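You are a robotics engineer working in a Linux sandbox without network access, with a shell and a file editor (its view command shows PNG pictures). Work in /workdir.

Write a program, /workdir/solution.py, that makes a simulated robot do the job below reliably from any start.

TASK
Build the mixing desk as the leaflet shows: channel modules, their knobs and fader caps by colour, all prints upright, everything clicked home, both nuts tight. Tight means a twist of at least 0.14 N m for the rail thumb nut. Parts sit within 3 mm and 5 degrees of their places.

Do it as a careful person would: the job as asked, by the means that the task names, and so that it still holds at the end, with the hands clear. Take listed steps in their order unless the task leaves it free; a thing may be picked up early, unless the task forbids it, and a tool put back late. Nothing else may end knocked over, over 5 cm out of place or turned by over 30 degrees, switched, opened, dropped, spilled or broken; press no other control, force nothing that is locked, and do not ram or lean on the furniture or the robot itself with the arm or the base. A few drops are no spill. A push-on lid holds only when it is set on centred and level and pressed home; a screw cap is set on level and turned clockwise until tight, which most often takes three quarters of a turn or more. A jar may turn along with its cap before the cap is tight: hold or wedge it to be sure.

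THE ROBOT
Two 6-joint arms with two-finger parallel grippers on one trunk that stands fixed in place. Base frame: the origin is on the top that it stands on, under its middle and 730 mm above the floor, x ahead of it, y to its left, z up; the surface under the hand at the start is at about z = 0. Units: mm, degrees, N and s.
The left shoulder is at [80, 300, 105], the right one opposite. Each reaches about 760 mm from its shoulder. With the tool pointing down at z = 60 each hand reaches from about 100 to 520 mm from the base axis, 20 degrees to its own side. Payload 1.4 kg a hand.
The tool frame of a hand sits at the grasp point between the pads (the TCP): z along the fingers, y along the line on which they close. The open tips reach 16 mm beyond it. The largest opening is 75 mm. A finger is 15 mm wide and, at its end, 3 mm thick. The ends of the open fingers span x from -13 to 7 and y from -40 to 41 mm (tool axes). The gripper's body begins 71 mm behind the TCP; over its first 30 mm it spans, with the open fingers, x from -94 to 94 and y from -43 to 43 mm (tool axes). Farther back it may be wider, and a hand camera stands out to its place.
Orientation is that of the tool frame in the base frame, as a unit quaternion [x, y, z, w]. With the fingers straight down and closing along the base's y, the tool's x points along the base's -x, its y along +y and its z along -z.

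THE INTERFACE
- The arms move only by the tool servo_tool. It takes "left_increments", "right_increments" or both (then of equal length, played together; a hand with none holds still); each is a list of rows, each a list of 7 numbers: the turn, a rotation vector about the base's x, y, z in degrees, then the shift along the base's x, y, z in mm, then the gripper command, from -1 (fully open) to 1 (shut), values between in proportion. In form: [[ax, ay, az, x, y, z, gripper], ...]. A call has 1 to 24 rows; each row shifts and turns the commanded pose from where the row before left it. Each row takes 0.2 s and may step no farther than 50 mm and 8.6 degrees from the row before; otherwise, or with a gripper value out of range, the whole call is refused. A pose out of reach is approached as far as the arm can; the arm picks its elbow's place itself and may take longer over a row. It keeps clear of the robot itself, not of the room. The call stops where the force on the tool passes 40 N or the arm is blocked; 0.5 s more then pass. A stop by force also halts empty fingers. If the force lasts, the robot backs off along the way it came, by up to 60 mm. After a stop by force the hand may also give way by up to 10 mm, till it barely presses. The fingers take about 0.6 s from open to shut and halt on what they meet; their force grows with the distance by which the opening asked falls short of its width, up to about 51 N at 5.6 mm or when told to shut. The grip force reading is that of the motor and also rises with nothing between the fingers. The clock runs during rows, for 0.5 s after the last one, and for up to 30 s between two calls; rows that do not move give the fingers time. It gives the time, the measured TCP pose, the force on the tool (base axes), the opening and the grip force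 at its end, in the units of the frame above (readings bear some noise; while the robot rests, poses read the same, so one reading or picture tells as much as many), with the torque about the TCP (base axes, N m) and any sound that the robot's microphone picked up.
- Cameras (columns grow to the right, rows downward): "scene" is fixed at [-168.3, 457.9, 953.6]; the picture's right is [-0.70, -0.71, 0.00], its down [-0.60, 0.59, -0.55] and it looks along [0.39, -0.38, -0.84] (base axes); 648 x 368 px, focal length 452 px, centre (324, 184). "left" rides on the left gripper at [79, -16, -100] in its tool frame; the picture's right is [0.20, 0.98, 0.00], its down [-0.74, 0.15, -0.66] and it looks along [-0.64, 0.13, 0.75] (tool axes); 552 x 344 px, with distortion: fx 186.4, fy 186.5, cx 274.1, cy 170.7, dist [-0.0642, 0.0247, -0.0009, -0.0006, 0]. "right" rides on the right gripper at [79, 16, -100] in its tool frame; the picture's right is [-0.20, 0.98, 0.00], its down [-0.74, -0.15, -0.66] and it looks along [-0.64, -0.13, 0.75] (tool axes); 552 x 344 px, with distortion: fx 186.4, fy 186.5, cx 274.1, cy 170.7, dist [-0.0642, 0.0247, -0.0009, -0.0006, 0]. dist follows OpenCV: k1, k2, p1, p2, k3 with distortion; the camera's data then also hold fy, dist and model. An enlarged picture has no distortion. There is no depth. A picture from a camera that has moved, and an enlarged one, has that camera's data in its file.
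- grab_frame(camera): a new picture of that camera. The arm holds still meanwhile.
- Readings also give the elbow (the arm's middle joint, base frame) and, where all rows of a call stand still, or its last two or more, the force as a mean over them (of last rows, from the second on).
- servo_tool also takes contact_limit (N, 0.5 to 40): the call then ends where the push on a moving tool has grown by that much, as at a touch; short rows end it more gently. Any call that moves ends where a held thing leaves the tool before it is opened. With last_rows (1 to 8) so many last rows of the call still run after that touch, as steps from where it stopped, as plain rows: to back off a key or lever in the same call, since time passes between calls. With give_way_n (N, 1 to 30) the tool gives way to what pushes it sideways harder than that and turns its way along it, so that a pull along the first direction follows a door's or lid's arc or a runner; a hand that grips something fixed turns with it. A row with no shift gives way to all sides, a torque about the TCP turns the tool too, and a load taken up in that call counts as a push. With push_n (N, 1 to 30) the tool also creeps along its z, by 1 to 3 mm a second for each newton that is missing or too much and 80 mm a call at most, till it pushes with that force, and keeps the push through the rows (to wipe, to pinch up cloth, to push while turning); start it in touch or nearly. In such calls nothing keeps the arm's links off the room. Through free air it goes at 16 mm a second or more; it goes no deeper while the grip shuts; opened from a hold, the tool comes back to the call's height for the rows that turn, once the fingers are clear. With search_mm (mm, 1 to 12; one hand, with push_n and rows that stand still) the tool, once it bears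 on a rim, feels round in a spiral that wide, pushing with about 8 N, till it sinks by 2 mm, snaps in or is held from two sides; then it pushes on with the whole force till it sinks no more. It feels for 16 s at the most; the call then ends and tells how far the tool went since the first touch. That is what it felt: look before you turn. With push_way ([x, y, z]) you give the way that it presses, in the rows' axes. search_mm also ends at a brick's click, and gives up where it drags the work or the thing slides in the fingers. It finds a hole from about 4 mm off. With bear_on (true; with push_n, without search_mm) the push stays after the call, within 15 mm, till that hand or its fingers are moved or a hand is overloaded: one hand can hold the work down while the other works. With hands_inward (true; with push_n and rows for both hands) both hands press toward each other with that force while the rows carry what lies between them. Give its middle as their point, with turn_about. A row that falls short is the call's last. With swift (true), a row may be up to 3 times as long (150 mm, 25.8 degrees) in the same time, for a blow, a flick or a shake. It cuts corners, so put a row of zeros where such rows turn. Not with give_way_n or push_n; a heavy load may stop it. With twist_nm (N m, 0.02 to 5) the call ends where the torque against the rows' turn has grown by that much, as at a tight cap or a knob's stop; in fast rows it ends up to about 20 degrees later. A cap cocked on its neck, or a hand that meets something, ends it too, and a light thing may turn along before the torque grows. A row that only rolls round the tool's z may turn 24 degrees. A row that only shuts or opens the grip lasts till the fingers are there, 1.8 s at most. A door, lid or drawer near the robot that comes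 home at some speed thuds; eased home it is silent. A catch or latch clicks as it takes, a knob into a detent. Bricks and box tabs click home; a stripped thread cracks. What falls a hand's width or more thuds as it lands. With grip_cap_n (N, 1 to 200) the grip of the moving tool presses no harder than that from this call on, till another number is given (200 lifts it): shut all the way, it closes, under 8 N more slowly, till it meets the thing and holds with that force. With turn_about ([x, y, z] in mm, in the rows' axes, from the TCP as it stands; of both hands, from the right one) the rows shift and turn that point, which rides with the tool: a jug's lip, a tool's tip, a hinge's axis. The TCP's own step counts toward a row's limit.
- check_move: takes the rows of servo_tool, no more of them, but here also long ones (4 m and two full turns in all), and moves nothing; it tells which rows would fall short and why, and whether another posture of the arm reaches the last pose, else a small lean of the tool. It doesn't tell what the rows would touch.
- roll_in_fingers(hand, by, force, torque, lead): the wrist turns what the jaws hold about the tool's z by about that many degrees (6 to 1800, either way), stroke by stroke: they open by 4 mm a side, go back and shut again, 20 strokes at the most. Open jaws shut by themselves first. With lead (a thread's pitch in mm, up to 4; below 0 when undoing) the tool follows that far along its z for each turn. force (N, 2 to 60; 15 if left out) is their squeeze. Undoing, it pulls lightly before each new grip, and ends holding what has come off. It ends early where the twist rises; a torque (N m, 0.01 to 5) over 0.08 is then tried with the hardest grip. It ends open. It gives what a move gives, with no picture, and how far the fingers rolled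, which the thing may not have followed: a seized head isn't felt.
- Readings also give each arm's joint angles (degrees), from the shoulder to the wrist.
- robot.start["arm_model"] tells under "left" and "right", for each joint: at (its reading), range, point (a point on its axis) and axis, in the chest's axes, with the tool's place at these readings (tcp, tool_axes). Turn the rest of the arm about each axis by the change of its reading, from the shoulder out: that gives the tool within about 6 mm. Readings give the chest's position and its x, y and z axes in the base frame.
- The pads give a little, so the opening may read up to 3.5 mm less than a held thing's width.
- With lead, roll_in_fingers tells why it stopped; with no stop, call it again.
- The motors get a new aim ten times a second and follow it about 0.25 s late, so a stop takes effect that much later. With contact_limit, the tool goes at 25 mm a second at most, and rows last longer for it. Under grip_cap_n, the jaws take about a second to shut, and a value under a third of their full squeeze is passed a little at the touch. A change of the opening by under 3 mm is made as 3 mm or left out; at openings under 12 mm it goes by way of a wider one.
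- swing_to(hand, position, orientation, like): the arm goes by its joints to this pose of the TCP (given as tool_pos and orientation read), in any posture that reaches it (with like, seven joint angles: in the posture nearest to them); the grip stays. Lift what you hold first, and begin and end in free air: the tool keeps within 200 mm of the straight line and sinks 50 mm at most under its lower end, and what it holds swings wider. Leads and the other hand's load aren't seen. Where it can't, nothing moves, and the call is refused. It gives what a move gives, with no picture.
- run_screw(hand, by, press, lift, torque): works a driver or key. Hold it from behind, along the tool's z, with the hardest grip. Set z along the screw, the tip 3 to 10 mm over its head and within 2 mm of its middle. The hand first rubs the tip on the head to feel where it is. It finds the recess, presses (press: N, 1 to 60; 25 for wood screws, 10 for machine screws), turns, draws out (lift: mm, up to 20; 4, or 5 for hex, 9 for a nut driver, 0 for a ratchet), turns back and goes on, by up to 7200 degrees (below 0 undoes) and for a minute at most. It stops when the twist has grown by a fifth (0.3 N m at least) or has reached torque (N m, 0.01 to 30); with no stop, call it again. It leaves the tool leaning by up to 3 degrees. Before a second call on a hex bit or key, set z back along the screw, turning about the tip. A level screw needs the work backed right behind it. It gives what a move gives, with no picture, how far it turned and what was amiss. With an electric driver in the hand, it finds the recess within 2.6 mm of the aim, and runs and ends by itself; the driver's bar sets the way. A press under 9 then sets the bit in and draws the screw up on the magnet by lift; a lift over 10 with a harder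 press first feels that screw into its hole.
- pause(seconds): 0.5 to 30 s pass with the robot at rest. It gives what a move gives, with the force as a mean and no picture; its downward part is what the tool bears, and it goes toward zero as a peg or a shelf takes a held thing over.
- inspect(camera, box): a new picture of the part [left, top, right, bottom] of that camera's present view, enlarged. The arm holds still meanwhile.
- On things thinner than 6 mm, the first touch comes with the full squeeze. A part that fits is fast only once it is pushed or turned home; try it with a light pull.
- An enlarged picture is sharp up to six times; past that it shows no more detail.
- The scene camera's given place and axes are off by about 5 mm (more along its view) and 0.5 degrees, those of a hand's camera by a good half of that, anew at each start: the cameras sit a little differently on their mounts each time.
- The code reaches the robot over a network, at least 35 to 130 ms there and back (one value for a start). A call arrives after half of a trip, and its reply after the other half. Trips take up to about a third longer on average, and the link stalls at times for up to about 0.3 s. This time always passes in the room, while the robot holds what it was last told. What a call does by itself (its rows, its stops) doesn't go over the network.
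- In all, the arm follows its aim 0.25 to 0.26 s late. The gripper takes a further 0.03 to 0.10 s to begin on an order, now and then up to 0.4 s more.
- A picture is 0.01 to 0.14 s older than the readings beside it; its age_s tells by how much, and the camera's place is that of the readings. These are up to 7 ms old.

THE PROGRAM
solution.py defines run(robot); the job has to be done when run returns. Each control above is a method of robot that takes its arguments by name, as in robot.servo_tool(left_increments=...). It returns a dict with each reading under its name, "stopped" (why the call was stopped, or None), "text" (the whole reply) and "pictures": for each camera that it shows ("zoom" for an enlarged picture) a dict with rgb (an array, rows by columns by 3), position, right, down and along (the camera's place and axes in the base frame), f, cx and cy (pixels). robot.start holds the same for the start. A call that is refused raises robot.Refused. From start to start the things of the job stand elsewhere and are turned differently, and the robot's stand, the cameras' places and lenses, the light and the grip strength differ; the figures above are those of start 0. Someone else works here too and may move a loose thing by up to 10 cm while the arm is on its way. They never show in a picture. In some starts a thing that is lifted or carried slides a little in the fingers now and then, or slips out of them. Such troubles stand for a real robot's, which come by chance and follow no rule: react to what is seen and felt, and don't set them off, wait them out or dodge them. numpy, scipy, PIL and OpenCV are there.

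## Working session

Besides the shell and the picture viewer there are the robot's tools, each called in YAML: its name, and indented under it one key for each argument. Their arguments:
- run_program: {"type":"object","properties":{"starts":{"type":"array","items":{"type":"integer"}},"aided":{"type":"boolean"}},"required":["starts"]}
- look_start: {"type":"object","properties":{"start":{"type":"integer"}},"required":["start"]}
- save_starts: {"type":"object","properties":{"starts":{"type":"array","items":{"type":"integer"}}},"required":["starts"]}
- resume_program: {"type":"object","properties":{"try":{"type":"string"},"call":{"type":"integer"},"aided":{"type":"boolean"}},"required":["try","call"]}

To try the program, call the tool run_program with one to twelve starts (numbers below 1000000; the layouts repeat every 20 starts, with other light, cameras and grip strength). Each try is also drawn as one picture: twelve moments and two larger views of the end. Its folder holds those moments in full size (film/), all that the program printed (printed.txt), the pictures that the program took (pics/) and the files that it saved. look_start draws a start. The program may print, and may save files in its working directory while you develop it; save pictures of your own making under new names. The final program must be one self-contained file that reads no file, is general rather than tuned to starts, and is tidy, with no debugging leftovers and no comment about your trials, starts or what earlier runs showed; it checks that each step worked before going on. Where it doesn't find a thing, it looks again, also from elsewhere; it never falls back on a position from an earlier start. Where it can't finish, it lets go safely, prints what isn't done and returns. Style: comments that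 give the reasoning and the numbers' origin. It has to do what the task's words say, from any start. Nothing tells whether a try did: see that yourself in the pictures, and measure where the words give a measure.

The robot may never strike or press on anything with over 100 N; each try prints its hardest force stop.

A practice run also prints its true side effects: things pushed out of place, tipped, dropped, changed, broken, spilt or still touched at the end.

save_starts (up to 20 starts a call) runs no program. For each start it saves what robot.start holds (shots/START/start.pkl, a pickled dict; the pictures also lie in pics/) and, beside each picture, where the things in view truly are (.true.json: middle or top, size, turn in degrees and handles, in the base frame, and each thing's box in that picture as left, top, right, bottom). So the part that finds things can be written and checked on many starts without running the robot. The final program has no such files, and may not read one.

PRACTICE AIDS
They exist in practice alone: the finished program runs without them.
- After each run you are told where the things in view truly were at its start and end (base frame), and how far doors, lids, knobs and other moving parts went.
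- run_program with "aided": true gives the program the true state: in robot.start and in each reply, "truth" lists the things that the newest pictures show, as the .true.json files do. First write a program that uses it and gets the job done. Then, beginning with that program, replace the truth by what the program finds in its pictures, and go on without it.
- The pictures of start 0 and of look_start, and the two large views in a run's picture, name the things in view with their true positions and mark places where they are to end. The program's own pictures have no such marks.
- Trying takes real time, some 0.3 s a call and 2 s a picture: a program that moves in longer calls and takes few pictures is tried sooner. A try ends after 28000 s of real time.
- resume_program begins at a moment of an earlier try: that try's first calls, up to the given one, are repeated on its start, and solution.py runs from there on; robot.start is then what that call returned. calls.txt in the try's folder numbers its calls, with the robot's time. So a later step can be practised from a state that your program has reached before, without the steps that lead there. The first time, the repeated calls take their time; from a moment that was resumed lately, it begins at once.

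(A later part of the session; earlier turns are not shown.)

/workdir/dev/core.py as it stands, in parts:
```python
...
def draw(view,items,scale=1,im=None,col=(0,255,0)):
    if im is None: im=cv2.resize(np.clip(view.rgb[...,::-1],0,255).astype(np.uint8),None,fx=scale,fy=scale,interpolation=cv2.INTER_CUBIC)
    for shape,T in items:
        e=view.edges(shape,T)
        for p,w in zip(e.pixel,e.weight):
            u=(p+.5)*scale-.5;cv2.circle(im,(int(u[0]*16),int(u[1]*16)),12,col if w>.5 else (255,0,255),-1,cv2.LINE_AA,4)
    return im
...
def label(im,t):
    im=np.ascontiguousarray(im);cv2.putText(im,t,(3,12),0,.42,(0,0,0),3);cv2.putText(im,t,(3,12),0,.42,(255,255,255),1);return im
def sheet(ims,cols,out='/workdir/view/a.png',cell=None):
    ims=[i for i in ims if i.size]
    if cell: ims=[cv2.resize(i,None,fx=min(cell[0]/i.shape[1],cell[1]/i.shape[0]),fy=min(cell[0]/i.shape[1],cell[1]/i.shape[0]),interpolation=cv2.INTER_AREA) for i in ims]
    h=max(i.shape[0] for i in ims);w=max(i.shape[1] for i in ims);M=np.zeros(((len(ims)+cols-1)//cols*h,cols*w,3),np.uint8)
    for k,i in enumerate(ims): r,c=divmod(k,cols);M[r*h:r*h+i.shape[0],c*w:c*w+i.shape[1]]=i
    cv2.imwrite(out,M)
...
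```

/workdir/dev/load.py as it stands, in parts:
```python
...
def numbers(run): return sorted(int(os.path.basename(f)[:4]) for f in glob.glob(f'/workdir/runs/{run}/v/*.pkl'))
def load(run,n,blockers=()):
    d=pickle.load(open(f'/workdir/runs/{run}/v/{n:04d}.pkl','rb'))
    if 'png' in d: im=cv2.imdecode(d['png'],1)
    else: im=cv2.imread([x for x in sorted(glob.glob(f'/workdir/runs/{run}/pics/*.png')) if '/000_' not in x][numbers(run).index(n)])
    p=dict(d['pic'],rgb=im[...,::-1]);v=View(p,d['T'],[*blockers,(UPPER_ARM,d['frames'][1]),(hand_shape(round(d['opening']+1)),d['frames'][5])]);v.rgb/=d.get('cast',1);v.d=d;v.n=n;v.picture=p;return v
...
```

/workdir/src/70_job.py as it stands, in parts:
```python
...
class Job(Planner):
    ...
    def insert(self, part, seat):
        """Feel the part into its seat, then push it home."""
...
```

```bash
cd /workdir; cat dev/core.py dev/tracer.py dev/hook.py dev/load.py; head -30 src/10_geometry.py; cat tools/summ.py
```

```text
import glob,pickle,time,sys,json,os
for f in sorted(glob.glob('/workdir/src/*.py')): exec(compile(open(f).read(),f,'exec'))
np.set_printoptions(suppress=True,linewidth=200,precision=2)
cv2.setNumThreads(1)
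def draw(view,items,scale=1,im=None,col=(0,255,0)):
    if im is None: im=cv2.resize(np.clip(view.rgb[...,::-1],0,255).astype(np.uint8),None,fx=scale,fy=scale,interpolation=cv2.INTER_CUBIC)
    for shape,T in items:
        e=view.edges(shape,T)
        for p,w in zip(e.pixel,e.weight):
            u=(p+.5)*scale-.5;cv2.circle(im,(int(u[0]*16),int(u[1]*16)),12,col if w>.5 else (255,0,255),-1,cv2.LINE_AA,4)
    return im
def crop(im,view,shape,T,scale,pad=15,size=None):
    uv=view.project(apply(T,shape.corners))*scale;a=np.maximum(uv.min(0)-pad,0).astype(int);b=np.minimum(uv.max(0)+pad,im.shape[1::-1]).astype(int)
    return im[a[1]:b[1],a[0]:b[0]]
def label(im,t):
    im=np.ascontiguousarray(im);cv2.putText(im,t,(3,12),0,.42,(0,0,0),3);cv2.putText(im,t,(3,12),0,.42,(255,255,255),1);return im
def sheet(ims,cols,out='/workdir/view/a.png',cell=None):
    ims=[i for i in ims if i.size]
    if cell: ims=[cv2.resize(i,None,fx=min(cell[0]/i.shape[1],cell[1]/i.shape[0]),fy=min(cell[0]/i.shape[1],cell[1]/i.shape[0]),interpolation=cv2.INTER_AREA) for i in ims]
    h=max(i.shape[0] for i in ims);w=max(i.shape[1] for i in ims);M=np.zeros(((len(ims)+cols-1)//cols*h,cols*w,3),np.uint8)
    for k,i in enumerate(ims): r,c=divmod(k,cols);M[r*h:r*h+i.shape[0],c*w:c*w+i.shape[1]]=i
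    cv2.imwrite(out,M)
def truth(s):
    out={}
    for f in glob.glob(f'/workdir/shots/{s%20}/pics/*.true.json'):
        for t in json.load(open(f))['things']: out[(t['name'],tuple(t['centre']))]=t
    return list(out.values())
def desk_true(s):
    b=[t for t in truth(s) if t['name']=='blue channel module'][0]['centre'];return at(b[0]-51,b[1]-261,48)
def pfit(build,P,keys,sets,spread,iters=4,reach=(4,3,2,2),quiet=False):
    """sets: list of [view, T]; fits params and poses"""
    from scipy.spatial import cKDTree
    P=dict(P)
    for it in range(iters):
        S=build(P);dS=[build({**P,k:P[k]+1e-3}) for k in keys];H=np.eye(len(keys))*.05;g=np.zeros(len(keys));sc=[]
        for st in sets:
            v=st[0];f=fit([(S,st[1])],v,spread,rough=it==0);sc.append(f.score)
            e=v.edges(S,f.T)
            if len(e.pixel)<3: continue
            o,c=nearest_edges(v,e,reach[min(it,len(reach)-1)]);loc=apply(inv(f.T),e.points)
            idx=cKDTree(S.points+S.soft[:,None]*S.out).query(loc)[1]
            B=np.stack([dot(((d.points+d.soft[:,None]*d.out-S.points-S.soft[:,None]*S.out)[idx]*1e3)@f.T[:3,:3].T,e.gain) if len(d.points)==len(S.points) else 0*o for d in dS],1)
            A=slopes(e,apply(f.T,S.centre))@spread;r=o;W=e.weight*c/(1+(o/1.5)**2)
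            K=np.linalg.solve((A.T*W)@A+np.eye(6)*2,(A.T*W)@np.c_[B,r]);M=np.c_[B,r];N=(M.T*W)@M-((A.T*W)@M).T@K
            H+=N[:-1,:-1];g+=N[:-1,-1];st[1]=f.T
        d=np.linalg.solve(H,g)
        for k,x in zip(keys,d):P[k]+=float(np.clip(x,-1,1))
    sd=np.sqrt(np.diag(np.linalg.inv(H)))
    if not quiet: print(' '.join(f'{k}={P[k]:.2f}({s:.2f})' for k,s in zip(keys,sd)));print('scores',np.array(sc))
    return P
"""dev layer: log what the job does"""
from hook import *
def wrap(cls,name,after=None,before=None):
    f=getattr(cls,name)
    def g(s,*a,**k):
        if before: before(s,*a,**k)
        r=f(s,*a,**k)
        if after: after(s,r,*a,**k)
        return r
    setattr(cls,name,g)
def tilt(T): return round(float(angle_between(T[:3,2],Z)),1)
def htilt(T): return None if T is None else round(float(angle_between(T[:3,2],-Z)))
r1=lambda x:np.round(x,1)
wrap(Part,'study',lambda s,r,v,f:log('study',s.name,getattr(v,'n',0),r,r1(s.middle),'tilt',tilt(s.T),'ev',s.evidence.round()))
wrap(Planner,'choose',lambda s,r,p,w:log('choose',p.name,r.arm.name,'cost',r1(r.cost),'lean',htilt(r.tool),'w',r1(r.width),'hold',r1(place(inv(p.T)@r.tool)),htilt(inv(p.T)@r.tool)))
wrap(Job,'look_at_load',lambda s,r,p,v:log('  load',v.n,f'{r.score:.2f} {r.length:.0f} open {s.arm.opening}',r1(step_of(s.held@inv(s.taken),apply(s.taken,p.shape.centre)))))
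wrap(Job,'look_at_desk',lambda s,r,a,v,p:log('  desk',v.n,f'{r.score:.2f} {r.length:.0f}',r1(step_of(r.T,place(p.seat)))))
def _loc(s,r,p):
    T=r[0];log('  at',r1(place(T)-place(p.seat)),'tilt',r1(swing(Z,T[:3,2])[:2]),'feet',r1(apply(T,p.feet)[:,:2]-place(p.seat)[:2]).ravel() if len(p.feet)>1 else '','F',s.arm.force)
wrap(Job,'locate',_loc)
_press=Job.press
def press(s,*a,**k):
    rows=[];play=s.arm.play;t0=place(s.arm.tool)
    def p(*a,**k): play(*a,**k);rows.append(f'{(place(s.arm.tool)-t0)[2]:.1f}:{s.arm.force[2]:.0f}')
    s.arm.play=p
    try: r=_press(s,*a,**k)
    finally: del s.arm.play
    log('  press',r,*rows,'side',r1(place(s.arm.tool)-t0)[:2]);return r
Job.press=press
wrap(Job,'seat',before=lambda s,p,t:log('SEAT',p.name,'lean',htilt(t),'q',s.arm.joints(t).round()))
wrap(Job,'put_down',before=lambda s,p,t:log('PUT',p.name,'lean',htilt(t),'at',r1(place(t@s.held)),'tilt',tilt(t@s.held)))
wrap(Job,'find_on_desk',lambda s,r,a,p:log('  on desk',p.name,f'{r.score:.2f}',r1(place(r.T)-place(p.seat)),'tilt',tilt(r.T)))
wrap(Job,'near_seat',lambda s,r,a,p,*k:log('HOME',p.name,r))
wrap(Job,'stroke',lambda s,r,p:log('STROKE',r[0].name,len(r[1]),'lean',htilt(r[1][0])))
wrap(Job,'wind',lambda s,r,a,p:log('  wind',r,'T',a.torque[2],'F',r1(a.force),'open',a.opening))
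def _go(s,p,w):
    s.arms[0].play([s.arms[0].aim],rest=0);snapshot(s,p.name)
wrap(Job,'fit_part',before=_go)
def _print(*a): log('PRINT',*a);print(*[str(x)[:110] for x in a])
core.print=_print
def snapshot(job,tag):
    d=dict(n=Proxy.n,arms=[{k:v for k,v in a.__dict__.items() if k not in('robot',)} for a in job.arms],parts=[{k:getattr(p,k) for k in('T','doubt','evidence','seated','done','last_seen')} for p in job.parts],
           job={k:getattr(job,k) for k in('width','taken','leeway','held','clicks','lifted')},arm=job.arm and job.arm.name)
    os.makedirs('s',exist_ok=True);pickle.dump(d,open(f's/{Proxy.n:04d}.pkl','wb'));log('snapshot',Proxy.n,tag)
def restore(robot,path):
    d=pickle.load(open(path,'rb'));start=robot.start
    class Rb: Refused=robot.Refused
    Rb.start=pickle.load(open(f"/workdir/shots/{int(path.split('start')[1].split('/')[0])%20}/start.pkl",'rb'))
    job=Job(Rb);px=Proxy(robot);Proxy.n=d['n']
    for a,x in zip(job.arms,d['arms']): a.__dict__.update(x);a.robot=px
    for p,x in zip(job.parts,d['parts']): p.__dict__.update(x)
    job.__dict__.update(d['job']);job.arm=d['arm'] and job.arms[d['arm']=='right'];job.furnish();return job
"""dev layer: logs pictures with their model poses"""
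import core,pickle,time,os
from core import *
T0=time.time()
LOG=open('log.txt','a',buffering=1)
def log(*a): print(f'[{time.time()-T0:5.0f} c{Proxy.n}]',*a,file=LOG)
class Proxy:
    n=0
    def __init__(s,r): s._r=r;s.start=r.start;s.Refused=r.Refused;s.last=r.start
    def __getattr__(s,k):
        f=getattr(s._r,k)
        def g(**kw):
            r=f(**kw);Proxy.n+=1
            if 'left_tool_pos' in r: s.last=r
            if r.get('stopped'): log('STOPPED',r['stopped'])
            for l in r['text'].splitlines():
                if l.startswith('heard'): log(l)
            return r
        return g
os.makedirs('v',exist_ok=True)
_init=View.__init__
def init(s,picture,T,blockers=()): _init(s,picture,T,blockers);s.picture=picture
View.__init__=init
_look=Arm.look
def look(s,*a,**k):
    v=_look(s,*a,**k);v.n=Proxy.n
    pickle.dump(dict(png=cv2.imencode('.png',v.picture['rgb'][...,::-1])[1],pic={k:x for k,x in v.picture.items() if k!='rgb'},T=v.T,q=s.q,arm=s.name,opening=s.opening,errors=s.errors,cast=s.cast,stand=s.stand,mount=s.mount,frames=s.frames(s.q)),open(f'v/{v.n:04d}.pkl','wb'))
    return v
Arm.look=look
TRAIL=open('trail.pkl','ab')
_play=Arm.play
def play(s,path,*a,**k):
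    a0=s.aim
    try: _play(s,path,*a,**k)
    finally: pickle.dump(('play',Proxy.n,s.name,a0,s.aim,s.q,s.force,s.torque,s.opening),TRAIL);TRAIL.flush()
Arm.play=play
from core import *
def numbers(run): return sorted(int(os.path.basename(f)[:4]) for f in glob.glob(f'/workdir/runs/{run}/v/*.pkl'))
def load(run,n,blockers=()):
    d=pickle.load(open(f'/workdir/runs/{run}/v/{n:04d}.pkl','rb'))
    if 'png' in d: im=cv2.imdecode(d['png'],1)
    else: im=cv2.imread([x for x in sorted(glob.glob(f'/workdir/runs/{run}/pics/*.png')) if '/000_' not in x][numbers(run).index(n)])
    p=dict(d['pic'],rgb=im[...,::-1]);v=View(p,d['T'],[*blockers,(UPPER_ARM,d['frames'][1]),(hand_shape(round(d['opening']+1)),d['frames'][5])]);v.rgb/=d.get('cast',1);v.d=d;v.n=n;v.picture=p;return v
def bench(run,parts=()):
    s=int(run.split('start')[1])
    class Rb: start=pickle.load(open(f'/workdir/shots/{s%20}/start.pkl','rb'))
    b=Planner(Rb,list(parts))
    for n in numbers(run):
        d=pickle.load(open(f'/workdir/runs/{run}/v/{n:04d}.pkl','rb'));a=b.arms[d['arm']=='right'];a.errors,a.stand,a.mount=d['errors'],d['stand'],d['mount'];a.cast=d.get('cast',np.ones(3))
    b.furnish();return b
def show_blobs(v,B,sc=1):
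    im=draw(v,[],sc)
    for bl in B:
        u=v.project(bl.middle)*sc;r=bl.radius*v.focal[0]/((bl.middle-v.eye)@v.T[:3,2])*sc
        cv2.circle(im,u.astype(int),int(r),{'red':(0,0,255),'green':(0,255,0),'blue':(255,0,0),'yellow':(0,255,255),'orange':(0,128,255),None:(255,0,255)}[bl.tone],1)
    return im
def job_at(run,n):
    d=pickle.load(open(f'/workdir/runs/{run}/s/{n:04d}.pkl','rb'))
    class Rb: Refused=KeyError;start=pickle.load(open(f"/workdir/shots/{int(run.split('start')[1])%20}/start.pkl",'rb'))
    job=Job(Rb)
    for a,x in zip(job.arms,d['arms']): a.__dict__.update(x)
    for p,x in zip(job.parts,d['parts']): p.__dict__.update(x)
    job.__dict__.update(d['job']);job.arm=d['arm'] and job.arms[d['arm']=='right'];job.furnish();return job
def named(job,name): return [p for p in job.parts if p.name==name][0]
import contextlib
import functools
import itertools
from collections import namedtuple

import cv2
import numpy as np
from numpy.linalg import inv
from scipy.ndimage import gaussian_filter1d, maximum_filter1d
from scipy.sparse.csgraph import shortest_path
from scipy.spatial.transform import Rotation


class Setback(Exception):
    """A step did not work; the part has to be looked at and tried anew."""


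# --------------------------------------------------------------------------
# Poses: 4 x 4 matrices or arrays of them, in mm and degrees
# --------------------------------------------------------------------------

X, Y, Z = np.eye(3)
HERE = np.eye(4)


def at(*place):
    T = np.eye(4)
    T[:3, 3] = np.hstack(place)
    return T

import sys,re,glob
for run in sys.argv[1:]:
  for d in sorted(glob.glob(f'/workdir/runs/{run}*')):
    print('==',d.split('/')[-1]);cur=None;out=[]
    for l in open(d+'/log.txt'):
        m=re.match(r'\[\s*(\d+) c(\d+)\] (.*)',l)
        if not m: continue
        t,c,s=int(m[1]),m[2],m[3].strip()
        if s.startswith('snapshot'): cur=[f'{t}s c{c}',' '.join(s.split()[2:]).replace(' fader','').replace(' module','M')];out.append(cur)
        if cur is None: continue
        w=s.split()
        if s.startswith('choose'):
            m=re.search(r'(left|right) cost (\S+) lean (\S+)',s);x=f'{m[1][0].upper()}{m[2]}/{m[3]}'
            if cur[-1][:1] in 'LR' and '/' in cur[-1]: cur[-1]=x+"'"
            else: cur.append(x)
        elif s.startswith('SEAT'): cur.append('S'+re.search(r'lean (\S+)',s)[1])
        elif s.startswith('PUT'): cur.append('PUT')
        elif s.startswith('press'): cur.append('+'+w[-1-len(s.split('side')[1].split())-1] if w[1]=='True' else '-')
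        elif s.startswith('on desk'): m=re.search(r'(\S+) \[(.*)\] tilt (\S+)',s);cur.append(f'({m[1]} {",".join(m[2].split())} t{m[3]})')
        elif s.startswith('HOME') and w[-1]!='True': cur.append('NOTHOME')
        elif s.startswith('STROKE'): cur.append(f'str{w[2]}')
        elif s.startswith('wind'): cur.append('w' if w[1]=='False' else 'W'+w[3])
        elif s.startswith('PRINT'): cur.append('!'+s.split(':',1)[-1].strip()[:45])
        elif s.startswith('heard') and 'snap' not in s: cur.append('<'+s[7:25]+'>')
    for o in out: print(' '.join(o).replace('w w','ww').replace('w w','ww').replace('- -','--').replace('- -','--'))
```

```bash
cd /workdir; cat dev/cmp.py; python dev/cmp.py $(ls runs | grep ^024) 2>&1 | cut -c1-260; sed -n 1,58p src/20_shapes.py | grep -n '^[A-Z]'; cat tools/lg.sh dev/sp.py
```

```text
import sys;sys.path.insert(0,'/workdir/dev')
from load import *
def first(run): return sorted(int(os.path.basename(f)[:4]) for f in glob.glob(f'/workdir/runs/{run}/s/*.pkl'))[:1]
def key(n):
    for a,b in (('rail thumb','nut'),('clamp','rail'),('meter','meter'),('battery','battery'),('aerial','aerial'),('master','master knob'),('headphone','phones knob')):
        if a in n: return b
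    return n.replace('channel ','')
if __name__=='__main__':
  for r in sys.argv[1:]:
    for d in sorted(glob.glob(f'/workdir/runs/{r}*')):
        run=os.path.basename(d);s=int(run.split('start')[1]);log=open(d+'/log.txt').read().splitlines()
        if not first(run): print(run,'no snapshot');continue
        job=job_at(run,first(run)[0]);TR=[(key(t['name']),apply(inv(desk_true(s)),np.array(t['centre'],float)),t['tilt']) for t in truth(s)];out=[]
        for p in job.parts:
            c=[t for t in TR if t[0]==p.name or t[0]=='nut' and 'nut' in p.name]
            if p.T is None: out.append(f'{p.name} MISSING {[t[1].round() for t in c]}');continue
            m=apply(p.T,(p.shape.corners.min(0)+p.shape.corners.max(0))/2);tl=angle_between(p.T[:3,2],Z)
            if c:
                t=min(c,key=lambda t:norm(t[1]-m))
                if norm(t[1]-m)>7 or (abs(tl-t[2])>10 and p.name!='rail'): out.append(f'{p.name} off {(m-t[1]).round()} tilt {tl:.0f}/{t[2]}')
            else: out.append(f'({p.name} {m.round()} {tl:.0f})')
        print(run,'; '.join(out))
        print('     lost:',[' '.join(l.split('study ')[1].split(' False')[0].split()) for l in log if 'study' in l and 'False' in l and int(l.split('c')[1].split(']')[0])<=first(run)[0]])
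024_start22 (yellow fader cap [-109.  434.  -40.] 90); (green fader cap [-191.  238.  -40.] 0); (blue fader cap [-132.  286.  -30.] 0); battery off [-3. -4. -6.] tilt 4/0; (master knob [ -55. -301.  -28.] 0)
     lost: []
024_start23 rail off [-14.  17. -22.] tilt 96/0; (battery [  90. -280.  -20.] 5); (master knob [ -24. -315.  -28.] 0); (phones knob [ -42. -210.  -30.] 0); (aerial [-114. -148.   31.] 4)
     lost: []
024_start25 green module off [-6.  4. -5.] tilt 0/0; rail off [-10.  -4. -10.] tilt 10/6; right nut MISSING [array([  38., -181.,  -30.]), array([   5., -274.,  -30.])]; (blue fader cap [-194.  335.  -40.] 0); (master knob [ -40. -288.  -28.] 0); (phones knob 
     lost: ['right nut 128']
024_start27 right nut MISSING [array([  67., -196.,  -30.]), array([  60., -238.,  -30.])]; (battery [ 170. -340.  -22.] 0); (master knob [ -16. -271.  -28.] 0); (phones knob [ -42. -210.  -30.] 0); (aerial [  22. -321.    8.] 0)
     lost: ['right nut 108']
024_start28 yellow knob MISSING []; yellow fader cap MISSING [array([-121.,  396.,  -30.])]; meter MISSING [array([ 105., -207.,  -19.])]; (master knob [ -41. -290.  -28.] 0); (phones knob [ -40. -208.  -30.] 0); (aerial [  24. -320.   10.] 0)
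     lost: ['yellow fader cap 515', 'meter 518']
024_start29 (green knob [-120. -174.  -30.] 0); (master knob [ -41. -289.  -29.] 0); (phones knob [ -41. -208.  -30.] 0); (aerial [  23. -320.    8.] 0)
     lost: ['master knob 63']
024_start30 no snapshot
024_start32 rail MISSING [array([-188.,  -19.,  -30.])]; (green fader cap [-129.  284.  -29.] 0); battery off [ 4. -3. -6.] tilt 0/0; (master knob [ -19. -312.  -29.] 0); (phones knob [ -38. -184.  -30.] 0); (aerial [  25. -320.    9.] 0)
     lost: ['rail 66', 'rail 196']
024_start33 rail off [-8. -1. -8.] tilt 7/7; (green knob [-138. -135.  -30.] 0); (master knob [ -39. -277.  -29.] 0); (phones knob [ -48. -184.  -30.] 0); (aerial [  24. -319.   10.] 0)
     lost: []
024_start35 rail off [  1.  -7. -10.] tilt 20/12; battery MISSING []; master knob MISSING []; (phones knob [ -52. -179.  -30.] 0); (aerial [  24. -321.    7.] 0)
     lost: ['battery 207', 'master knob 209']
024_start36 (red knob [-183. -252.  -39.] 90); (green knob [-180. -190.  -40.] 0); (blue knob [-105. -283.  -29.] 0); (master knob [ -40. -289.  -28.] 0)
     lost: ['yellow module 61']
024_start44 (battery [ 161. -288.  -23.] 0); (master knob [ -27. -306.  -28.] 0); (phones knob [ -63. -222.  -30.] 0); (aerial [  24. -320.    7.] 0)
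     lost: []
14:PAINTS = {"red": hue_of(200, 45, 45), "yellow": hue_of(235, 200, 40),
16:WOOD, ORANGE = hue_of(215, 170, 115), hue_of(230, 120, 30)
18:BOARD, TABLE = -38.0, -48.0
19:SLOTS = {colour: (-36.0, 113.0 - 52 * i) for i, colour in enumerate(PAINTS)}
20:STUDS, STUD_HEIGHT = ((36.8, 87.1), (36.8, -16.9)), 40.3
21:BATTERY_SLOT, METER_SLOT, AERIAL_SOCKET = (84.6, 31.0), (70.7, -103.9), (85.0, 118.6)
22:MASTER_SHAFT, PHONES_SHAFT = (-61.5, -106.9), (3.4, -106.9)
23:MODULE_HEIGHT, TAB_HEIGHT, GAIN_X, FADER_X = 19.7, 7.6, 34.2, -27.7
24:CARD_DEPTH, PLUG_DEPTH, SHAFT_HEIGHT, TANG_HEIGHT, RAIL_HEIGHT = 11.0, 15.0, 12.3, 10.2, 20.0
25:KNOB_GAP, CAP_GAP = 1.5, 1.0
26:AERIAL_BLOCK, BLOCK_TOP, RACK_TOP = (24.5, -319.4), BOARD + 18, BOARD + 13
#!/bin/bash
# lg.sh RUN from to [grep -v pattern]
awk -v a=$2 -v b=$3 '{ if (match($0,/c[0-9]+\]/)) { n=substr($0,RSTART+1,RLENGTH-2)+0; if (n>=a && n<=b) print substr($0,RSTART) } }' /workdir/runs/$1/log.txt | grep -Ev "${4:-^$}" | sed 's/  */ /g; s/\[ /[/g' | cut -c1-150
"""sp.py RUN:n:part|x,y,z ... crop about part with the snapshot's pose drawn"""
import sys;sys.path.insert(0,'/workdir/dev')
from load import *
from cmp import first
ims=[]
for a in sys.argv[1:]:
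    run,n,w=a.split(':');run=os.path.basename(glob.glob(f'/workdir/runs/{run.split("_")[0]}_start{run.split("_")[1]}')[0]);v=load(run,int(n))
    if ',' in w:
        u=(v.project(np.array(w.split(','),float))*2).astype(int);im=draw(v,[],2);r=int(45*2*v.focal[0]/norm(np.array(w.split(','),float)-v.eye));im=im[max(u[1]-r,0):u[1]+r,max(u[0]-r,0):u[0]+r]
    else:
        p=named(job_at(run,first(run)[0]),w);im=crop(draw(v,[(p.shape,p.T)],3),v,p.shape,p.T,3,40)
    ims.append(label(cv2.resize(im,None,fx=min(340/im.shape[1],260/im.shape[0]),fy=min(340/im.shape[1],260/im.shape[0]),interpolation=cv2.INTER_AREA),a))
sheet(ims,4)
```

```bash
cd /workdir; cat tools/tab.py | head -20; python tools/tab.py 2>&1 | head -c 5000
```

```text
import json,collections,pickle
D=collections.defaultdict(list)
for s in range(20):
    seen={}
    for c in ('scene','left','right'):
        for t in json.load(open(f'shots/{s}/pics/000_{c}.true.json'))['things']:
            seen[(t['name'],tuple(t['centre']))]=t
    for (n,c),t in seen.items(): D[n].append((s,t))
    d=pickle.load(open(f'shots/{s}/start.pkl','rb'))
    print(s,len(seen),d['left_tool_pos'],d['left_orientation'],d['right_tool_pos'],d['right_orientation'])
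for n,l in sorted(D.items()):
    print(n,l[0][1]['size'],set(k for s,t in l for k in t))
    print('  '+'; '.join(f"{s}:{t['centre'][0]:.0f},{t['centre'][1]:.0f},{t['centre'][2]:.0f} y{t['yaw']:.0f}"+(f" T{t['tilt']}" if t['tilt'] else '') for s,t in l))
0 16 [399.3, 297.7, 115.4] [-0.001, 1.0, -0.001, 0.003] [398.1, -298.2, 130.9] [0.001, 1.0, 0.002, 0.001]
1 16 [396.7, 297.7, 132.3] [-0.001, 1.0, -0.002, -0.003] [398.4, -297.9, 130.9] [0.001, 1.0, 0.002, 0.001]
2 16 [398.0, 298.0, 135.9] [-0.001, 1.0, -0.001, -0.001] [396.9, -297.7, 131.5] [0.005, 1.0, 0.001, -0.002]
3 16 [397.8, 297.6, 131.9] [-0.001, 1.0, -0.002, -0.001] [398.8, -298.2, 130.9] [0.0, 1.0, 0.001, 0.002]
4 16 [396.8, 297.5, 133.6] [-0.001, 1.0, -0.002, -0.002] [397.1, -298.0, 131.5] [0.001, 1.0, 0.002, -0.002]
5 16 [398.7, 297.6, 125.5] [-0.001, 1.0, -0.002, 0.002] [398.8, -298.0, 131.0] [0.002, 1.0, 0.002, 0.002]
6 16 [399.9, 297.6, 116.3] [-0.001, 1.0, -0.002, 0.003] [398.0, -298.1, 131.0] [0.001, 1.0, 0.002, 0.0]
7 16 [398.0, 297.4, 131.4] [-0.001, 1.0, -0.002, 0.0] [398.4, -298.1, 131.0] [0.005, 1.0, 0.001, 0.001]
8 16 [398.6, 297.3, 128.6] [-0.001, 1.0, -0.002, 0.002] [398.7, -298.2, 130.8] [0.001, 1.0, 0.001, 0.002]
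9 16 [399.5, 297.6, 119.9] [-0.001, 1.0, -0.002, 0.003] [397.9, -297.9, 130.8] [0.001, 1.0, 0.002, -0.001]
10 16 [399.3, 297.6, 114.8] [-0.001, 1.0, -0.002, 0.003] [179.7, -531.9, 131.2] [0.002, 1.0, -0.004, -0.002]
11 16 [398.3, 298.0, 129.1] [-0.001, 1.0, -0.001, 0.001] [397.1, -297.9, 129.6] [0.002, 1.0, 0.002, -0.005]
12 16 [399.0, 297.7, 123.5] [-0.001, 1.0, -0.002, 0.002] [397.9, -297.9, 130.8] [0.0, 1.0, 0.002, 0.0]
13 16 [398.9, 297.7, 120.2] [-0.001, 1.0, -0.002, 0.002] [397.2, -297.7, 131.2] [0.002, 1.0, 0.001, -0.002]
14 16 [398.7, 297.7, 121.4] [0.0, 1.0, -0.002, 0.002] [157.8, -539.0, 130.7] [0.0, 1.0, -0.003, -0.003]
15 16 [398.9, 298.1, 123.1] [-0.001, 1.0, -0.002, 0.002] [399.0, -297.7, 130.7] [0.001, 1.0, 0.002, 0.002]
16 16 [398.7, 297.6, 128.5] [-0.001, 1.0, -0.002, 0.002] [399.0, -297.9, 130.8] [0.002, 1.0, 0.002, 0.002]
17 16 [398.8, 297.8, 123.5] [-0.001, 1.0, -0.002, 0.002] [399.4, -298.2, 130.8] [0.001, 1.0, 0.001, 0.003]
18 16 [398.2, 297.7, 134.0] [-0.001, 1.0, -0.002, 0.0] [398.1, -298.2, 130.8] [0.001, 1.0, 0.001, -0.001]
19 16 [397.5, 297.4, 131.8] [0.0, 1.0, -0.001, 0.0] [398.2, -298.1, 131.1] [0.001, 1.0, 0.001, 0.001]
blue channel knob [18.0, 18.0, 17.0] {'size', 'tilt', 'centre', 'yaw', 'name', 'foot_top_z', 'box'}
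  0:234,-235,19 y102; 1:273,-360,19 y-90; 2:273,-360,19 y-90; 3:189,-354,9 y90 T87; 4:197,-248,9 y-170; 5:295,-260,19 y99; 6:273,-360,19 y-90; 7:215,-178,19 y-142; 8:224,-327,19 y48; 9:228,-149,19 y101; 10:273,-460,19 y-90; 11:207,-258,19 y10; 12:180,-220,19 y-1; 13:236,-257,19 y134; 14:221,-532,19 y-149; 15:282,-354,19 y-88; 17:223,-210,19 y-90; 18:238,-353,19 y-72; 19:145,-349,9 y-77 T90
blue channel module [34.0, 142.0, 43.0] {'size', 'tilt', 'centre', 'yaw', 'name', 'foot_top_z', 'box'}
  0:429,285,34 y-90; 1:429,185,34 y-90; 2:429,185,34 y-90; 3:429,185,34 y-90; 4:429,285,34 y-90; 5:429,285,34 y-90; 6:429,185,34 y-90; 7:379,335,34 y-90; 8:429,185,34 y-90; 9:429,385,34 y-90; 10:429,85,34 y-90; 11:379,285,34 y-90; 12:379,335,34 y-90; 13:429,285,34 y-90; 14:429,-15,34 y-90; 15:429,185,34 y-90; 16:429,185,34 y-90; 17:379,335,34 y-90; 18:429,185,34 y-90; 19:379,185,34 y-90
blue fader cap [16.0, 24.0, 16.0] {'size', 'tilt', 'centre', 'yaw', 'name', 'foot_top_z'}
  0:317,365,18 y115; 1:254,230,18 y15; 3:233,289,18 y-107; 4:219,365,18 y-142; 6:256,249,18 y-27; 7:213,404,18 y34; 8:293,246,18 y-100; 9:229,415,18 y38; 10:200,135,15 y-114 T33; 12:175,404,18 y6; 13:240,316,18 y-39; 14:253,68,18 y45; 15:225,232,18 y-4; 16:293,246,18 y-100; 17:133,394,8 y153; 18:258,242,18 y-54
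green channel knob [18.0, 18.0, 17.0] {'size', 'tilt', 'centre', 'yaw', 'name', 'foot_top_z', 'box'}
  0:198,-160,9 y-89 T87; 1:239,-225,19 y147; 2:233,-232,19 y2; 3:233,-263,19 y-116; 4:166,-165,9 y117 T180; 5:196,-113,9 y46; 7:142,-71,9 y-89 T90; 8:227,-210,19 y117; 10:210,-388,19 y-79; 11:165,-156,19 y11; 12:182,-82,19 y80; 14:234,-486,19 y59; 15:273,-266,19 y-90; 17:210,-136,19 y8; 18:225,-236,19 y-67; 19:126,-245,9 y44
green channel module [34.0, 142.0, 43.0] {'size', 'tilt', 'centre', 'yaw', 'name', 'foot_top_z'}
  0:429,407,34 y-90; 1:429,307,34 y-90; 2:429,307,34 y-90; 3:406,335,26 y90 T94; 4:429,407,34 y-90; 5:429,407,34 y-90; 6:429,307,34 y-90; 7:379,457,34 y-90; 8:421,331,27 y67 T90; 9:407,544,25 y90 T83; 10:416,225,32 y-66 T2; 11:379,407,34 y-90; 12:379,457,34 y-90; 13:429,407,34 y-90; 14:429,107,34 y-90; 15:429,307,34 y-90; 16:429,307,34 y-90; 17:379,457,34 y-90; 18:429,307,34 y-90; 19:379,307,34 y-90
green fader cap [16.0, 24.0, 16.0] {'size', 'tilt', 'centre', 'yaw', 'name', 'foot_top_z'}
  0:275,325,18 y24; 1:198,205,14 y124 T28; 3:316,174,18 y153; 4:219,239,18 y40; 5:215,300,18 y-166; 6:319,187,18 y85; 7:265,314,18 y37; 8:220,202,18 y-130; 9:308,394,18 y-21; 10:227,56,18 y-5; 11:199,271,18 y21; 13:239,263,18 y121; 14:270,-12,18 y157; 15:277,185,18 y-152; 16:199,229,14 y-55 T29; 17:217,329,18 y131; 18:241,198,18 y178; 19:142,166,8 y30 T90
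headphone level knob [24.0, 24.0, 17.0] {'size', 'tilt', 'centre', 'yaw', 'name', 'foot_top_z', 'box'}
  2:353,-
```

```bash
cd /workdir; ls runs/024_start23 runs/024_start23/film | head -40; ls runs/024_start23/pics | head -8; du -sh runs; df -h /workdir | tail -1; python tools/tab.py | grep -A1 -E '^(clamp|aerial|.*aerial|.*rail)' | cut -c1-900
```

```text
runs/024_start23:
calls.txt
film
film.png
log.txt
pics
printed.txt
s
solution.py
trail.pkl
v

runs/024_start23/film:
00_0s.png
01_19s.png
02_39s.png
03_60s.png
04_80s.png
05_97s.png
06_112s.png
07_134s.png
08_162s.png
09_198s.png
10_225s.png
11_254s.png
000_left.json
000_left.png
000_right.json
000_right.png
000_scene.json
000_scene.png
005_left.json
005_left.png
3.7G	runs
/dev/vda        252G  5.4G   76G   7% /
module clamp rail [196.0, 18.0, 20.0] {'foot_top_z', 'centre', 'yaw', 'size', 'tilt', 'name'}
  0:138,-37,10 y-60; 1:145,-44,10 y-80; 2:139,-117,10 y104; 3:139,-91,10 y-69; 4:171,12,9 y77 T90; 5:169,7,16 y58 T6; 6:162,-61,16 y-43 T5; 7:129,89,17 y-122 T7; 8:179,-20,10 y89; 9:193,60,10 y-87; 10:152,-71,10 y-93; 11:101,62,10 y91; 12:140,55,18 y117 T8; 13:183,52,17 y59 T7; 14:174,-44,10 y87; 15:194,-40,17 y-105 T12; 16:180,-123,17 y-131 T6; 17:132,22,16 y73 T9; 18:177,30,17 y58 T6; 19:113,-58,10 y86
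--
rail thumb nut [22.0, 22.0, 15.0] {'foot_top_z', 'centre', 'yaw', 'size', 'tilt', 'box', 'name'}
  0:408,-210,18 y174; 0:433,-258,18 y-13; 1:403,-275,18 y-90; 1:403,-335,18 y-90; 2:403,-275,18 y-90; 2:430,-328,18 y130; 3:403,-275,18 y-90; 3:403,-335,18 y-90; 4:403,-175,18 y-90; 4:438,-238,18 y-120; 5:416,-157,18 y-133; 5:383,-250,18 y156; 6:429,-272,18 y-176; 6:426,-361,18 y29; 7:395,-122,18 y128; 7:388,-164,18 y160; 8:403,-275,18 y-90; 8:432,-326,18 y-94; 9:403,-75,18 y-90; 9:380,-115,18 y-83; 10:400,-364,18 y-2; 10:402,-422,18 y32; 11:377,-163,18 y-122; 11:353,-235,18 y-90; 12:389,-109,18 y86; 12:407,-192,18 y155; 13:423,-161,18 y-57; 13:446,-246,18 y179; 14:431,-453,18 y-161; 14:403,-535,18 y-90; 15:384,-294,18 y-144; 15:428,-327,18 y129; 16:370,-254,18 y0; 16:411,-359,18 y-135; 17:374,-144,18 y-105; 17:343,-203,18 y41; 18:431,-278,18 y159; 18:439,-387,18 y110; 19:353,-275,18 y-90; 19:379,-312,18 y178
--
stub aerial [13.0, 13.0, 91.0] {'foot_top_z', 'centre', 'yaw', 'size', 'tilt', 'box', 'name'}
  2:403,-395,59 y-90; 11:353,-295,59 y-90; 16:403,-395,59 y-90
```

```bash
cd /workdir; for s in 23 25 32 33 35; do echo == $s; grep -E 'study rail' runs/024_start$s/log.txt | cut -c1-140; done; grep -E 'study.*nut' runs/024_start2[57]/log.txt | cut -c14-160; sed -n 30,218p src/10_geometry.py | grep -E '^def |^class |^    def '
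```

```text
== 23
[  246 c75] study rail 68 True [-252.5    1.7  -59.2] tilt 90.0 ev [266. 256.]
[  249 c76] study rail 76 True [-252.7    2.   -60.1] tilt 96.2 ev [515. 481.]
== 25
[  162 c61] study rail 54 True [-218.2  -20.8  -41.1] tilt 8.7 ev [283. 192.]
[  165 c62] study rail 62 True [-218.5  -21.   -42.1] tilt 9.7 ev [406. 260.]
== 32
[  271 c75] study rail 66 False [ -30.9 -249.9  -40.2] tilt 91.7 ev [0. 0.]
[  334 c99] study rail 88 True [  69.5 -340.4  -35.7] tilt 2.5 ev [116. 111.]
[  335 c100] study rail 100 True [  69.5 -339.8  -35.8] tilt 88.2 ev [216. 218.]
[  669 c196] study rail 196 False [  69.5 -339.8  -35.8] tilt 88.2 ev [216. 218.]
== 33
[  218 c84] study rail 82 True [-204.    25.7  -42.9] tilt 0.0 ev [265. 227.]
[  220 c85] study rail 85 True [-202.8   26.9  -39. ] tilt 6.7 ev [513. 409.]
== 35
[  253 c78] study rail 77 True [-180.6   23.   -49.2] tilt 15.9 ev [252. 212.]
[  254 c79] study rail 79 True [-182.6   28.5  -40.7] tilt 19.5 ev [497. 434.]
t25/log.txt:[  107 c51] study left nut 51 True [  37.7 -179.6  -28.6] tilt 0.0 ev [58. 47.]
t25/log.txt:[  364 c104] study right nut 104 True [   5.2 -274.1  -28.3] tilt 11.5 ev [39. 29.]
t25/log.txt:[  410 c126] study left nut 126 True [  38.  -180.3  -28.5] tilt 0.0 ev [102.  50.]
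t25/log.txt:[  413 c128] study right nut 128 False [   5.2 -274.1  -28.3] tilt 11.5 ev [39. 29.]
t27/log.txt:[  120 c56] study left nut 56 True [  63.6 -195.8  -28.6] tilt 0.0 ev [61. 37.]
t27/log.txt:[  204 c74] study right nut 74 True [  57.1 -238.8  -27.9] tilt 9.7 ev [37. 33.]
t27/log.txt:[  293 c108] study right nut 108 False [  57.1 -238.8  -27.9] tilt 9.7 ev [37. 33.]
def turn(axis, angle):
def place(T):
def rotvec(T):
def apply(T, points):
def nudge(step, pivot=np.zeros(3)):
def step_of(move, pivot):
def norm(v):
def unit(v):
def dot(a, b):
def angle_between(a, b):
def swing(a, b):
class Solid:
    def __init__(self, lower, upper, hue=NO_HUE, soft=0.0, seen=1.0):
    def edges(self):
    def skin(self, pitch):
    def gaps(self, points):
    def hides(self, points, eye, margin):
def rectangle(x, y, z):
def circle(radius, z, middle=(0, 0), sides=24):
def span(middle, length):
def box(x, y, z, soft=0.0, **looks):
def drum(radii, z, middle=(0, 0), sides=24, **looks):
class Shape:
    def __init__(self, solids, marks=(), pitch=2.0):
    def hides(self, points, eye, margin, owner=-1):
    def gaps(self, points):
```

```bash
cd /workdir; grep -n -A32 'SEAT red fader' runs/023_start14/log.txt | cut -d']' -f2- | sed 's/  */ /g; s/\[ /[/g' | grep -v '^ desk' | cut -c1-150 | head -40; echo; for s in 0 1 14 18; do awk '/SEAT/{n=$0} /press True/{print n; print $0}' runs/023_start$s/log.txt | sed 's/^\[[^]]*\]//; s/q \[.*//' | paste - - | grep -E 'cap|aerial|batt|meter' | sed 's/  */ /g' | cut -c1-150; done
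```

```text
 SEAT red fader cap lean 2 q [26. 10. 101. 65. 1. 27.]
 load 682 0.85 86 open 15.4 [0. -0. -0. 0. 0. 0.]
 at [4.8 0.7 15. ] tilt [-1.9 -0.6] feet [0.8 0.8 8.8 0.7] F [-0.99 -1.01 0.1 ]
 load 684 0.84 99 open 15.4 [-0. 0.1 1.8 0.1 -0.3 0. ]
 at [0.2 -1.1 12.2] tilt [-0.7 0.2] feet [-3.7 -0.9 4.2 -1.2] F [1. 0.31 0.4 ]
 load 686 0.80 105 open 15.4 [-0.1 0.2 1.7 0.2 -0.2 -0.1]
 at [0.2 -0.7 12.1] tilt [0.3 0.4] feet [-3.8 -0.7 4.2 -0.7] F [1.2 0.41 1.3 ]
 press False -3.5:0 -6.2:7 -7.2:14 side [-0.6 -0.1]
 load 691 0.79 105 open 15.4 [-0.5 0.2 1.4 0.4 -0.2 -0.3]
 at [-0.6 -0.6 2.1] tilt [0.7 -0.1] feet [-4.6 -0.6 3.4 -0.5] F [0.9 -0.19 13.9 ]
 press False -1.2:23 -4.2:28 -5.7:30 -6.1:34 side [-4.5 -0.7]
 on desk red fader cap 0.58 [0.2 -1.2 -0.1] tilt 2.1
 HOME red fader cap True
 snapshot 700 yellow fader cap
 choose yellow fader cap right cost 0.5 lean 0 w 23.6 hold [0. -0. 20.] 0
 study yellow fader cap 703 True [-61.8 361.1 -30.4] tilt 0.0 ev [108. 72. 82. 73.]
 load 708 0.74 125 open 23.4 [0.1 0.9 -0.2 -0.9 -0.2 1.1]
 SEAT yellow fader cap lean 1 q [27. 2. 110. 66. -1. -62.]
 load 710 0.76 125 open 23.4 [0.3 0.7 0.6 -1.2 -0.4 1.3]
 at [1.9 -0.2 20.2] tilt [0.2 -0.3] feet [-2.1 -0.1 5.9 -0.2] F [-0.2 -0.4 -0.5]
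 load 712 0.68 125 open 23.4 [0.9 -0.1 0. -1.1 -0.2 0.4]
 at [-0.6 -0.5 13.9] tilt [0.9 -0.6] feet [-4.6 -0.5 3.4 -0.5] F [0.5 0.3 0.4]
 heard: snap
 press True -4.9:1 -9.3:2 -11.1:11 side [0.1 1. ]
 on desk yellow fader cap 0.66 [-0.8 0.3 -2.5] tilt 1.9

 SEAT red fader cap lean 2 	 press True -4.1:0 -8.4:4 -10.5:12 side [ 0.1 -0.1]
 SEAT yellow fader cap lean 2 	 press True -5.1:0 -8.4:5 -9.8:10 side [-0.5 -0.7]
 SEAT green fader cap lean 2 	 press True -5.1:0 -8.8:0 -12.1:9 side [-0.4 0.1]
 SEAT blue fader cap lean 2 	 press True -4.9:1 -8.5:8 -9.9:7 side [-0.5 -0.1]
 SEAT red fader cap lean 17 	 press True -3.6:0 -7.5:-0 -9.5:6 -10.6:10 side [ 0.6 -0.8]
 SEAT yellow fader cap lean 17 	 press True -4.7:-0 -8.6:6 side [-0.2 0. ]
 SEAT green fader cap lean 13 	 press True -4.1:0 -7.2:3 -8.3:8 -9.5:5 side [1.1 0.9]
 SEAT blue fader cap lean 13 	 press True -4.2:1 -7.5:4 -8.3:6 -8.9:8 -10.2:10 side [0.2 0.5]
 SEAT battery lean 29 	 press True -3.9:15 side [-0.1 -0. ]
 SEAT meter lean 1 	 press True -2.8:2 -5.5:9 -6.1:12 -6.5:12 -8.6:9 -10.5:14 side [-0.2 0.3]
 SEAT aerial lean 60 	 press True -1.0:15 -1.9:18 -6.0:14 side [ 0.4 -0.6]
 SEAT yellow fader cap lean 1 	 press True -4.9:1 -9.3:2 -11.1:11 side [0.1 1. ]
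 SEAT green fader cap lean 1 	 press True -4.8:0 -9.2:3 -10.7:11 side [-0.1 -0.8]
 SEAT blue fader cap lean 2 	 press True -3.9:1 -7.9:1 -10.6:6 side [0. 0.]
 SEAT red fader cap lean 16 	 press True -4.0:1 -7.0:5 -8.6:9 side [-0.4 0.7]
 SEAT yellow fader cap lean 18 	 press True -3.3:-0 -7.8:5 -9.5:8 side [ 0.3 -0.4]
 SEAT green fader cap lean 15 	 press True -5.3:-0 -8.4:4 -9.3:8 -10.5:7 side [ 0.1 -0.4]
 SEAT blue fader cap lean 13 	 press True -4.0:0 -7.1:4 -8.2:4 -9.9:10 side [0.5 0.4]
 SEAT battery lean 14 	 press True -1.6:19 -5.3:18 side [-0.7 -0.1]
 SEAT meter lean 0 	 press True -3.4:5 -6.2:8 -7.2:10 -8.1:12 -10.2:9 -11.8:14 side [-0.6 -0.3]
 SEAT aerial lean 61 	 press True -1.0:15 -5.1:9 side [ 0.2 -1.1]
```

```bash
cd /workdir; cat > /tmp/a.py <<'E'
import sys;sys.path.insert(0,'/workdir/dev')
from load import *
r='023_start14';N=[n for n in numbers(r) if 676<=n<=704];print(N)
ims=[]
for n in N[:8]:
    v=load(r,n);ims.append(label(draw(v,[],1),str(n)))
sheet(ims,3,cell=(500,312))
E
python /tmp/a.py; grep -B8 'SEAT red fader' runs/023_start14/log.txt | cut -d']' -f2- | cut -c1-150; grep 'study red fader' runs/023_start14/log.txt | cut -c1-150
```

```text
[680, 682, 684, 686, 691, 699, 703]
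   press True -4.7:-1 -9.0:6 -10.0:13 -10.3:12 -11.3:15 side [-0.4  0. ]
   desk 671 0.76 1823 [ 0.1  0.1 -0.2  0.1  0.1  0.2]
   on desk blue knob 0.61 [-0.4 -0.4  0.7] tilt 0.8
 HOME blue knob True
 snapshot 672 red fader cap
 choose red fader cap right cost 0.0 lean 0 w 15.6 hold [ 0. -0. 20.] 0
 study red fader cap 674 True [-73.8 209.3 -30.5] tilt 0.0 ev [177. 123. 109. 125.]
   load 680 0.87 97 open 15.4 [-0.1  1.8  0.1 -0.7  0.1  1. ]
 SEAT red fader cap lean 2 q [ 26.  10. 101.  65.   1.  27.]
[   90 c51] study red fader cap 51 True [-75.2 210.  -29.8] tilt 0.1 ev [58. 47. 42. 47.]
[  273 c143] study red fader cap 143 True [-75.4 209.7 -30.4] tilt 0.0 ev [123.  82.  82.  84.]
[ 1471 c674] study red fader cap 674 True [-73.8 209.3 -30.5] tilt 0.0 ev [177. 123. 109. 125.]
```

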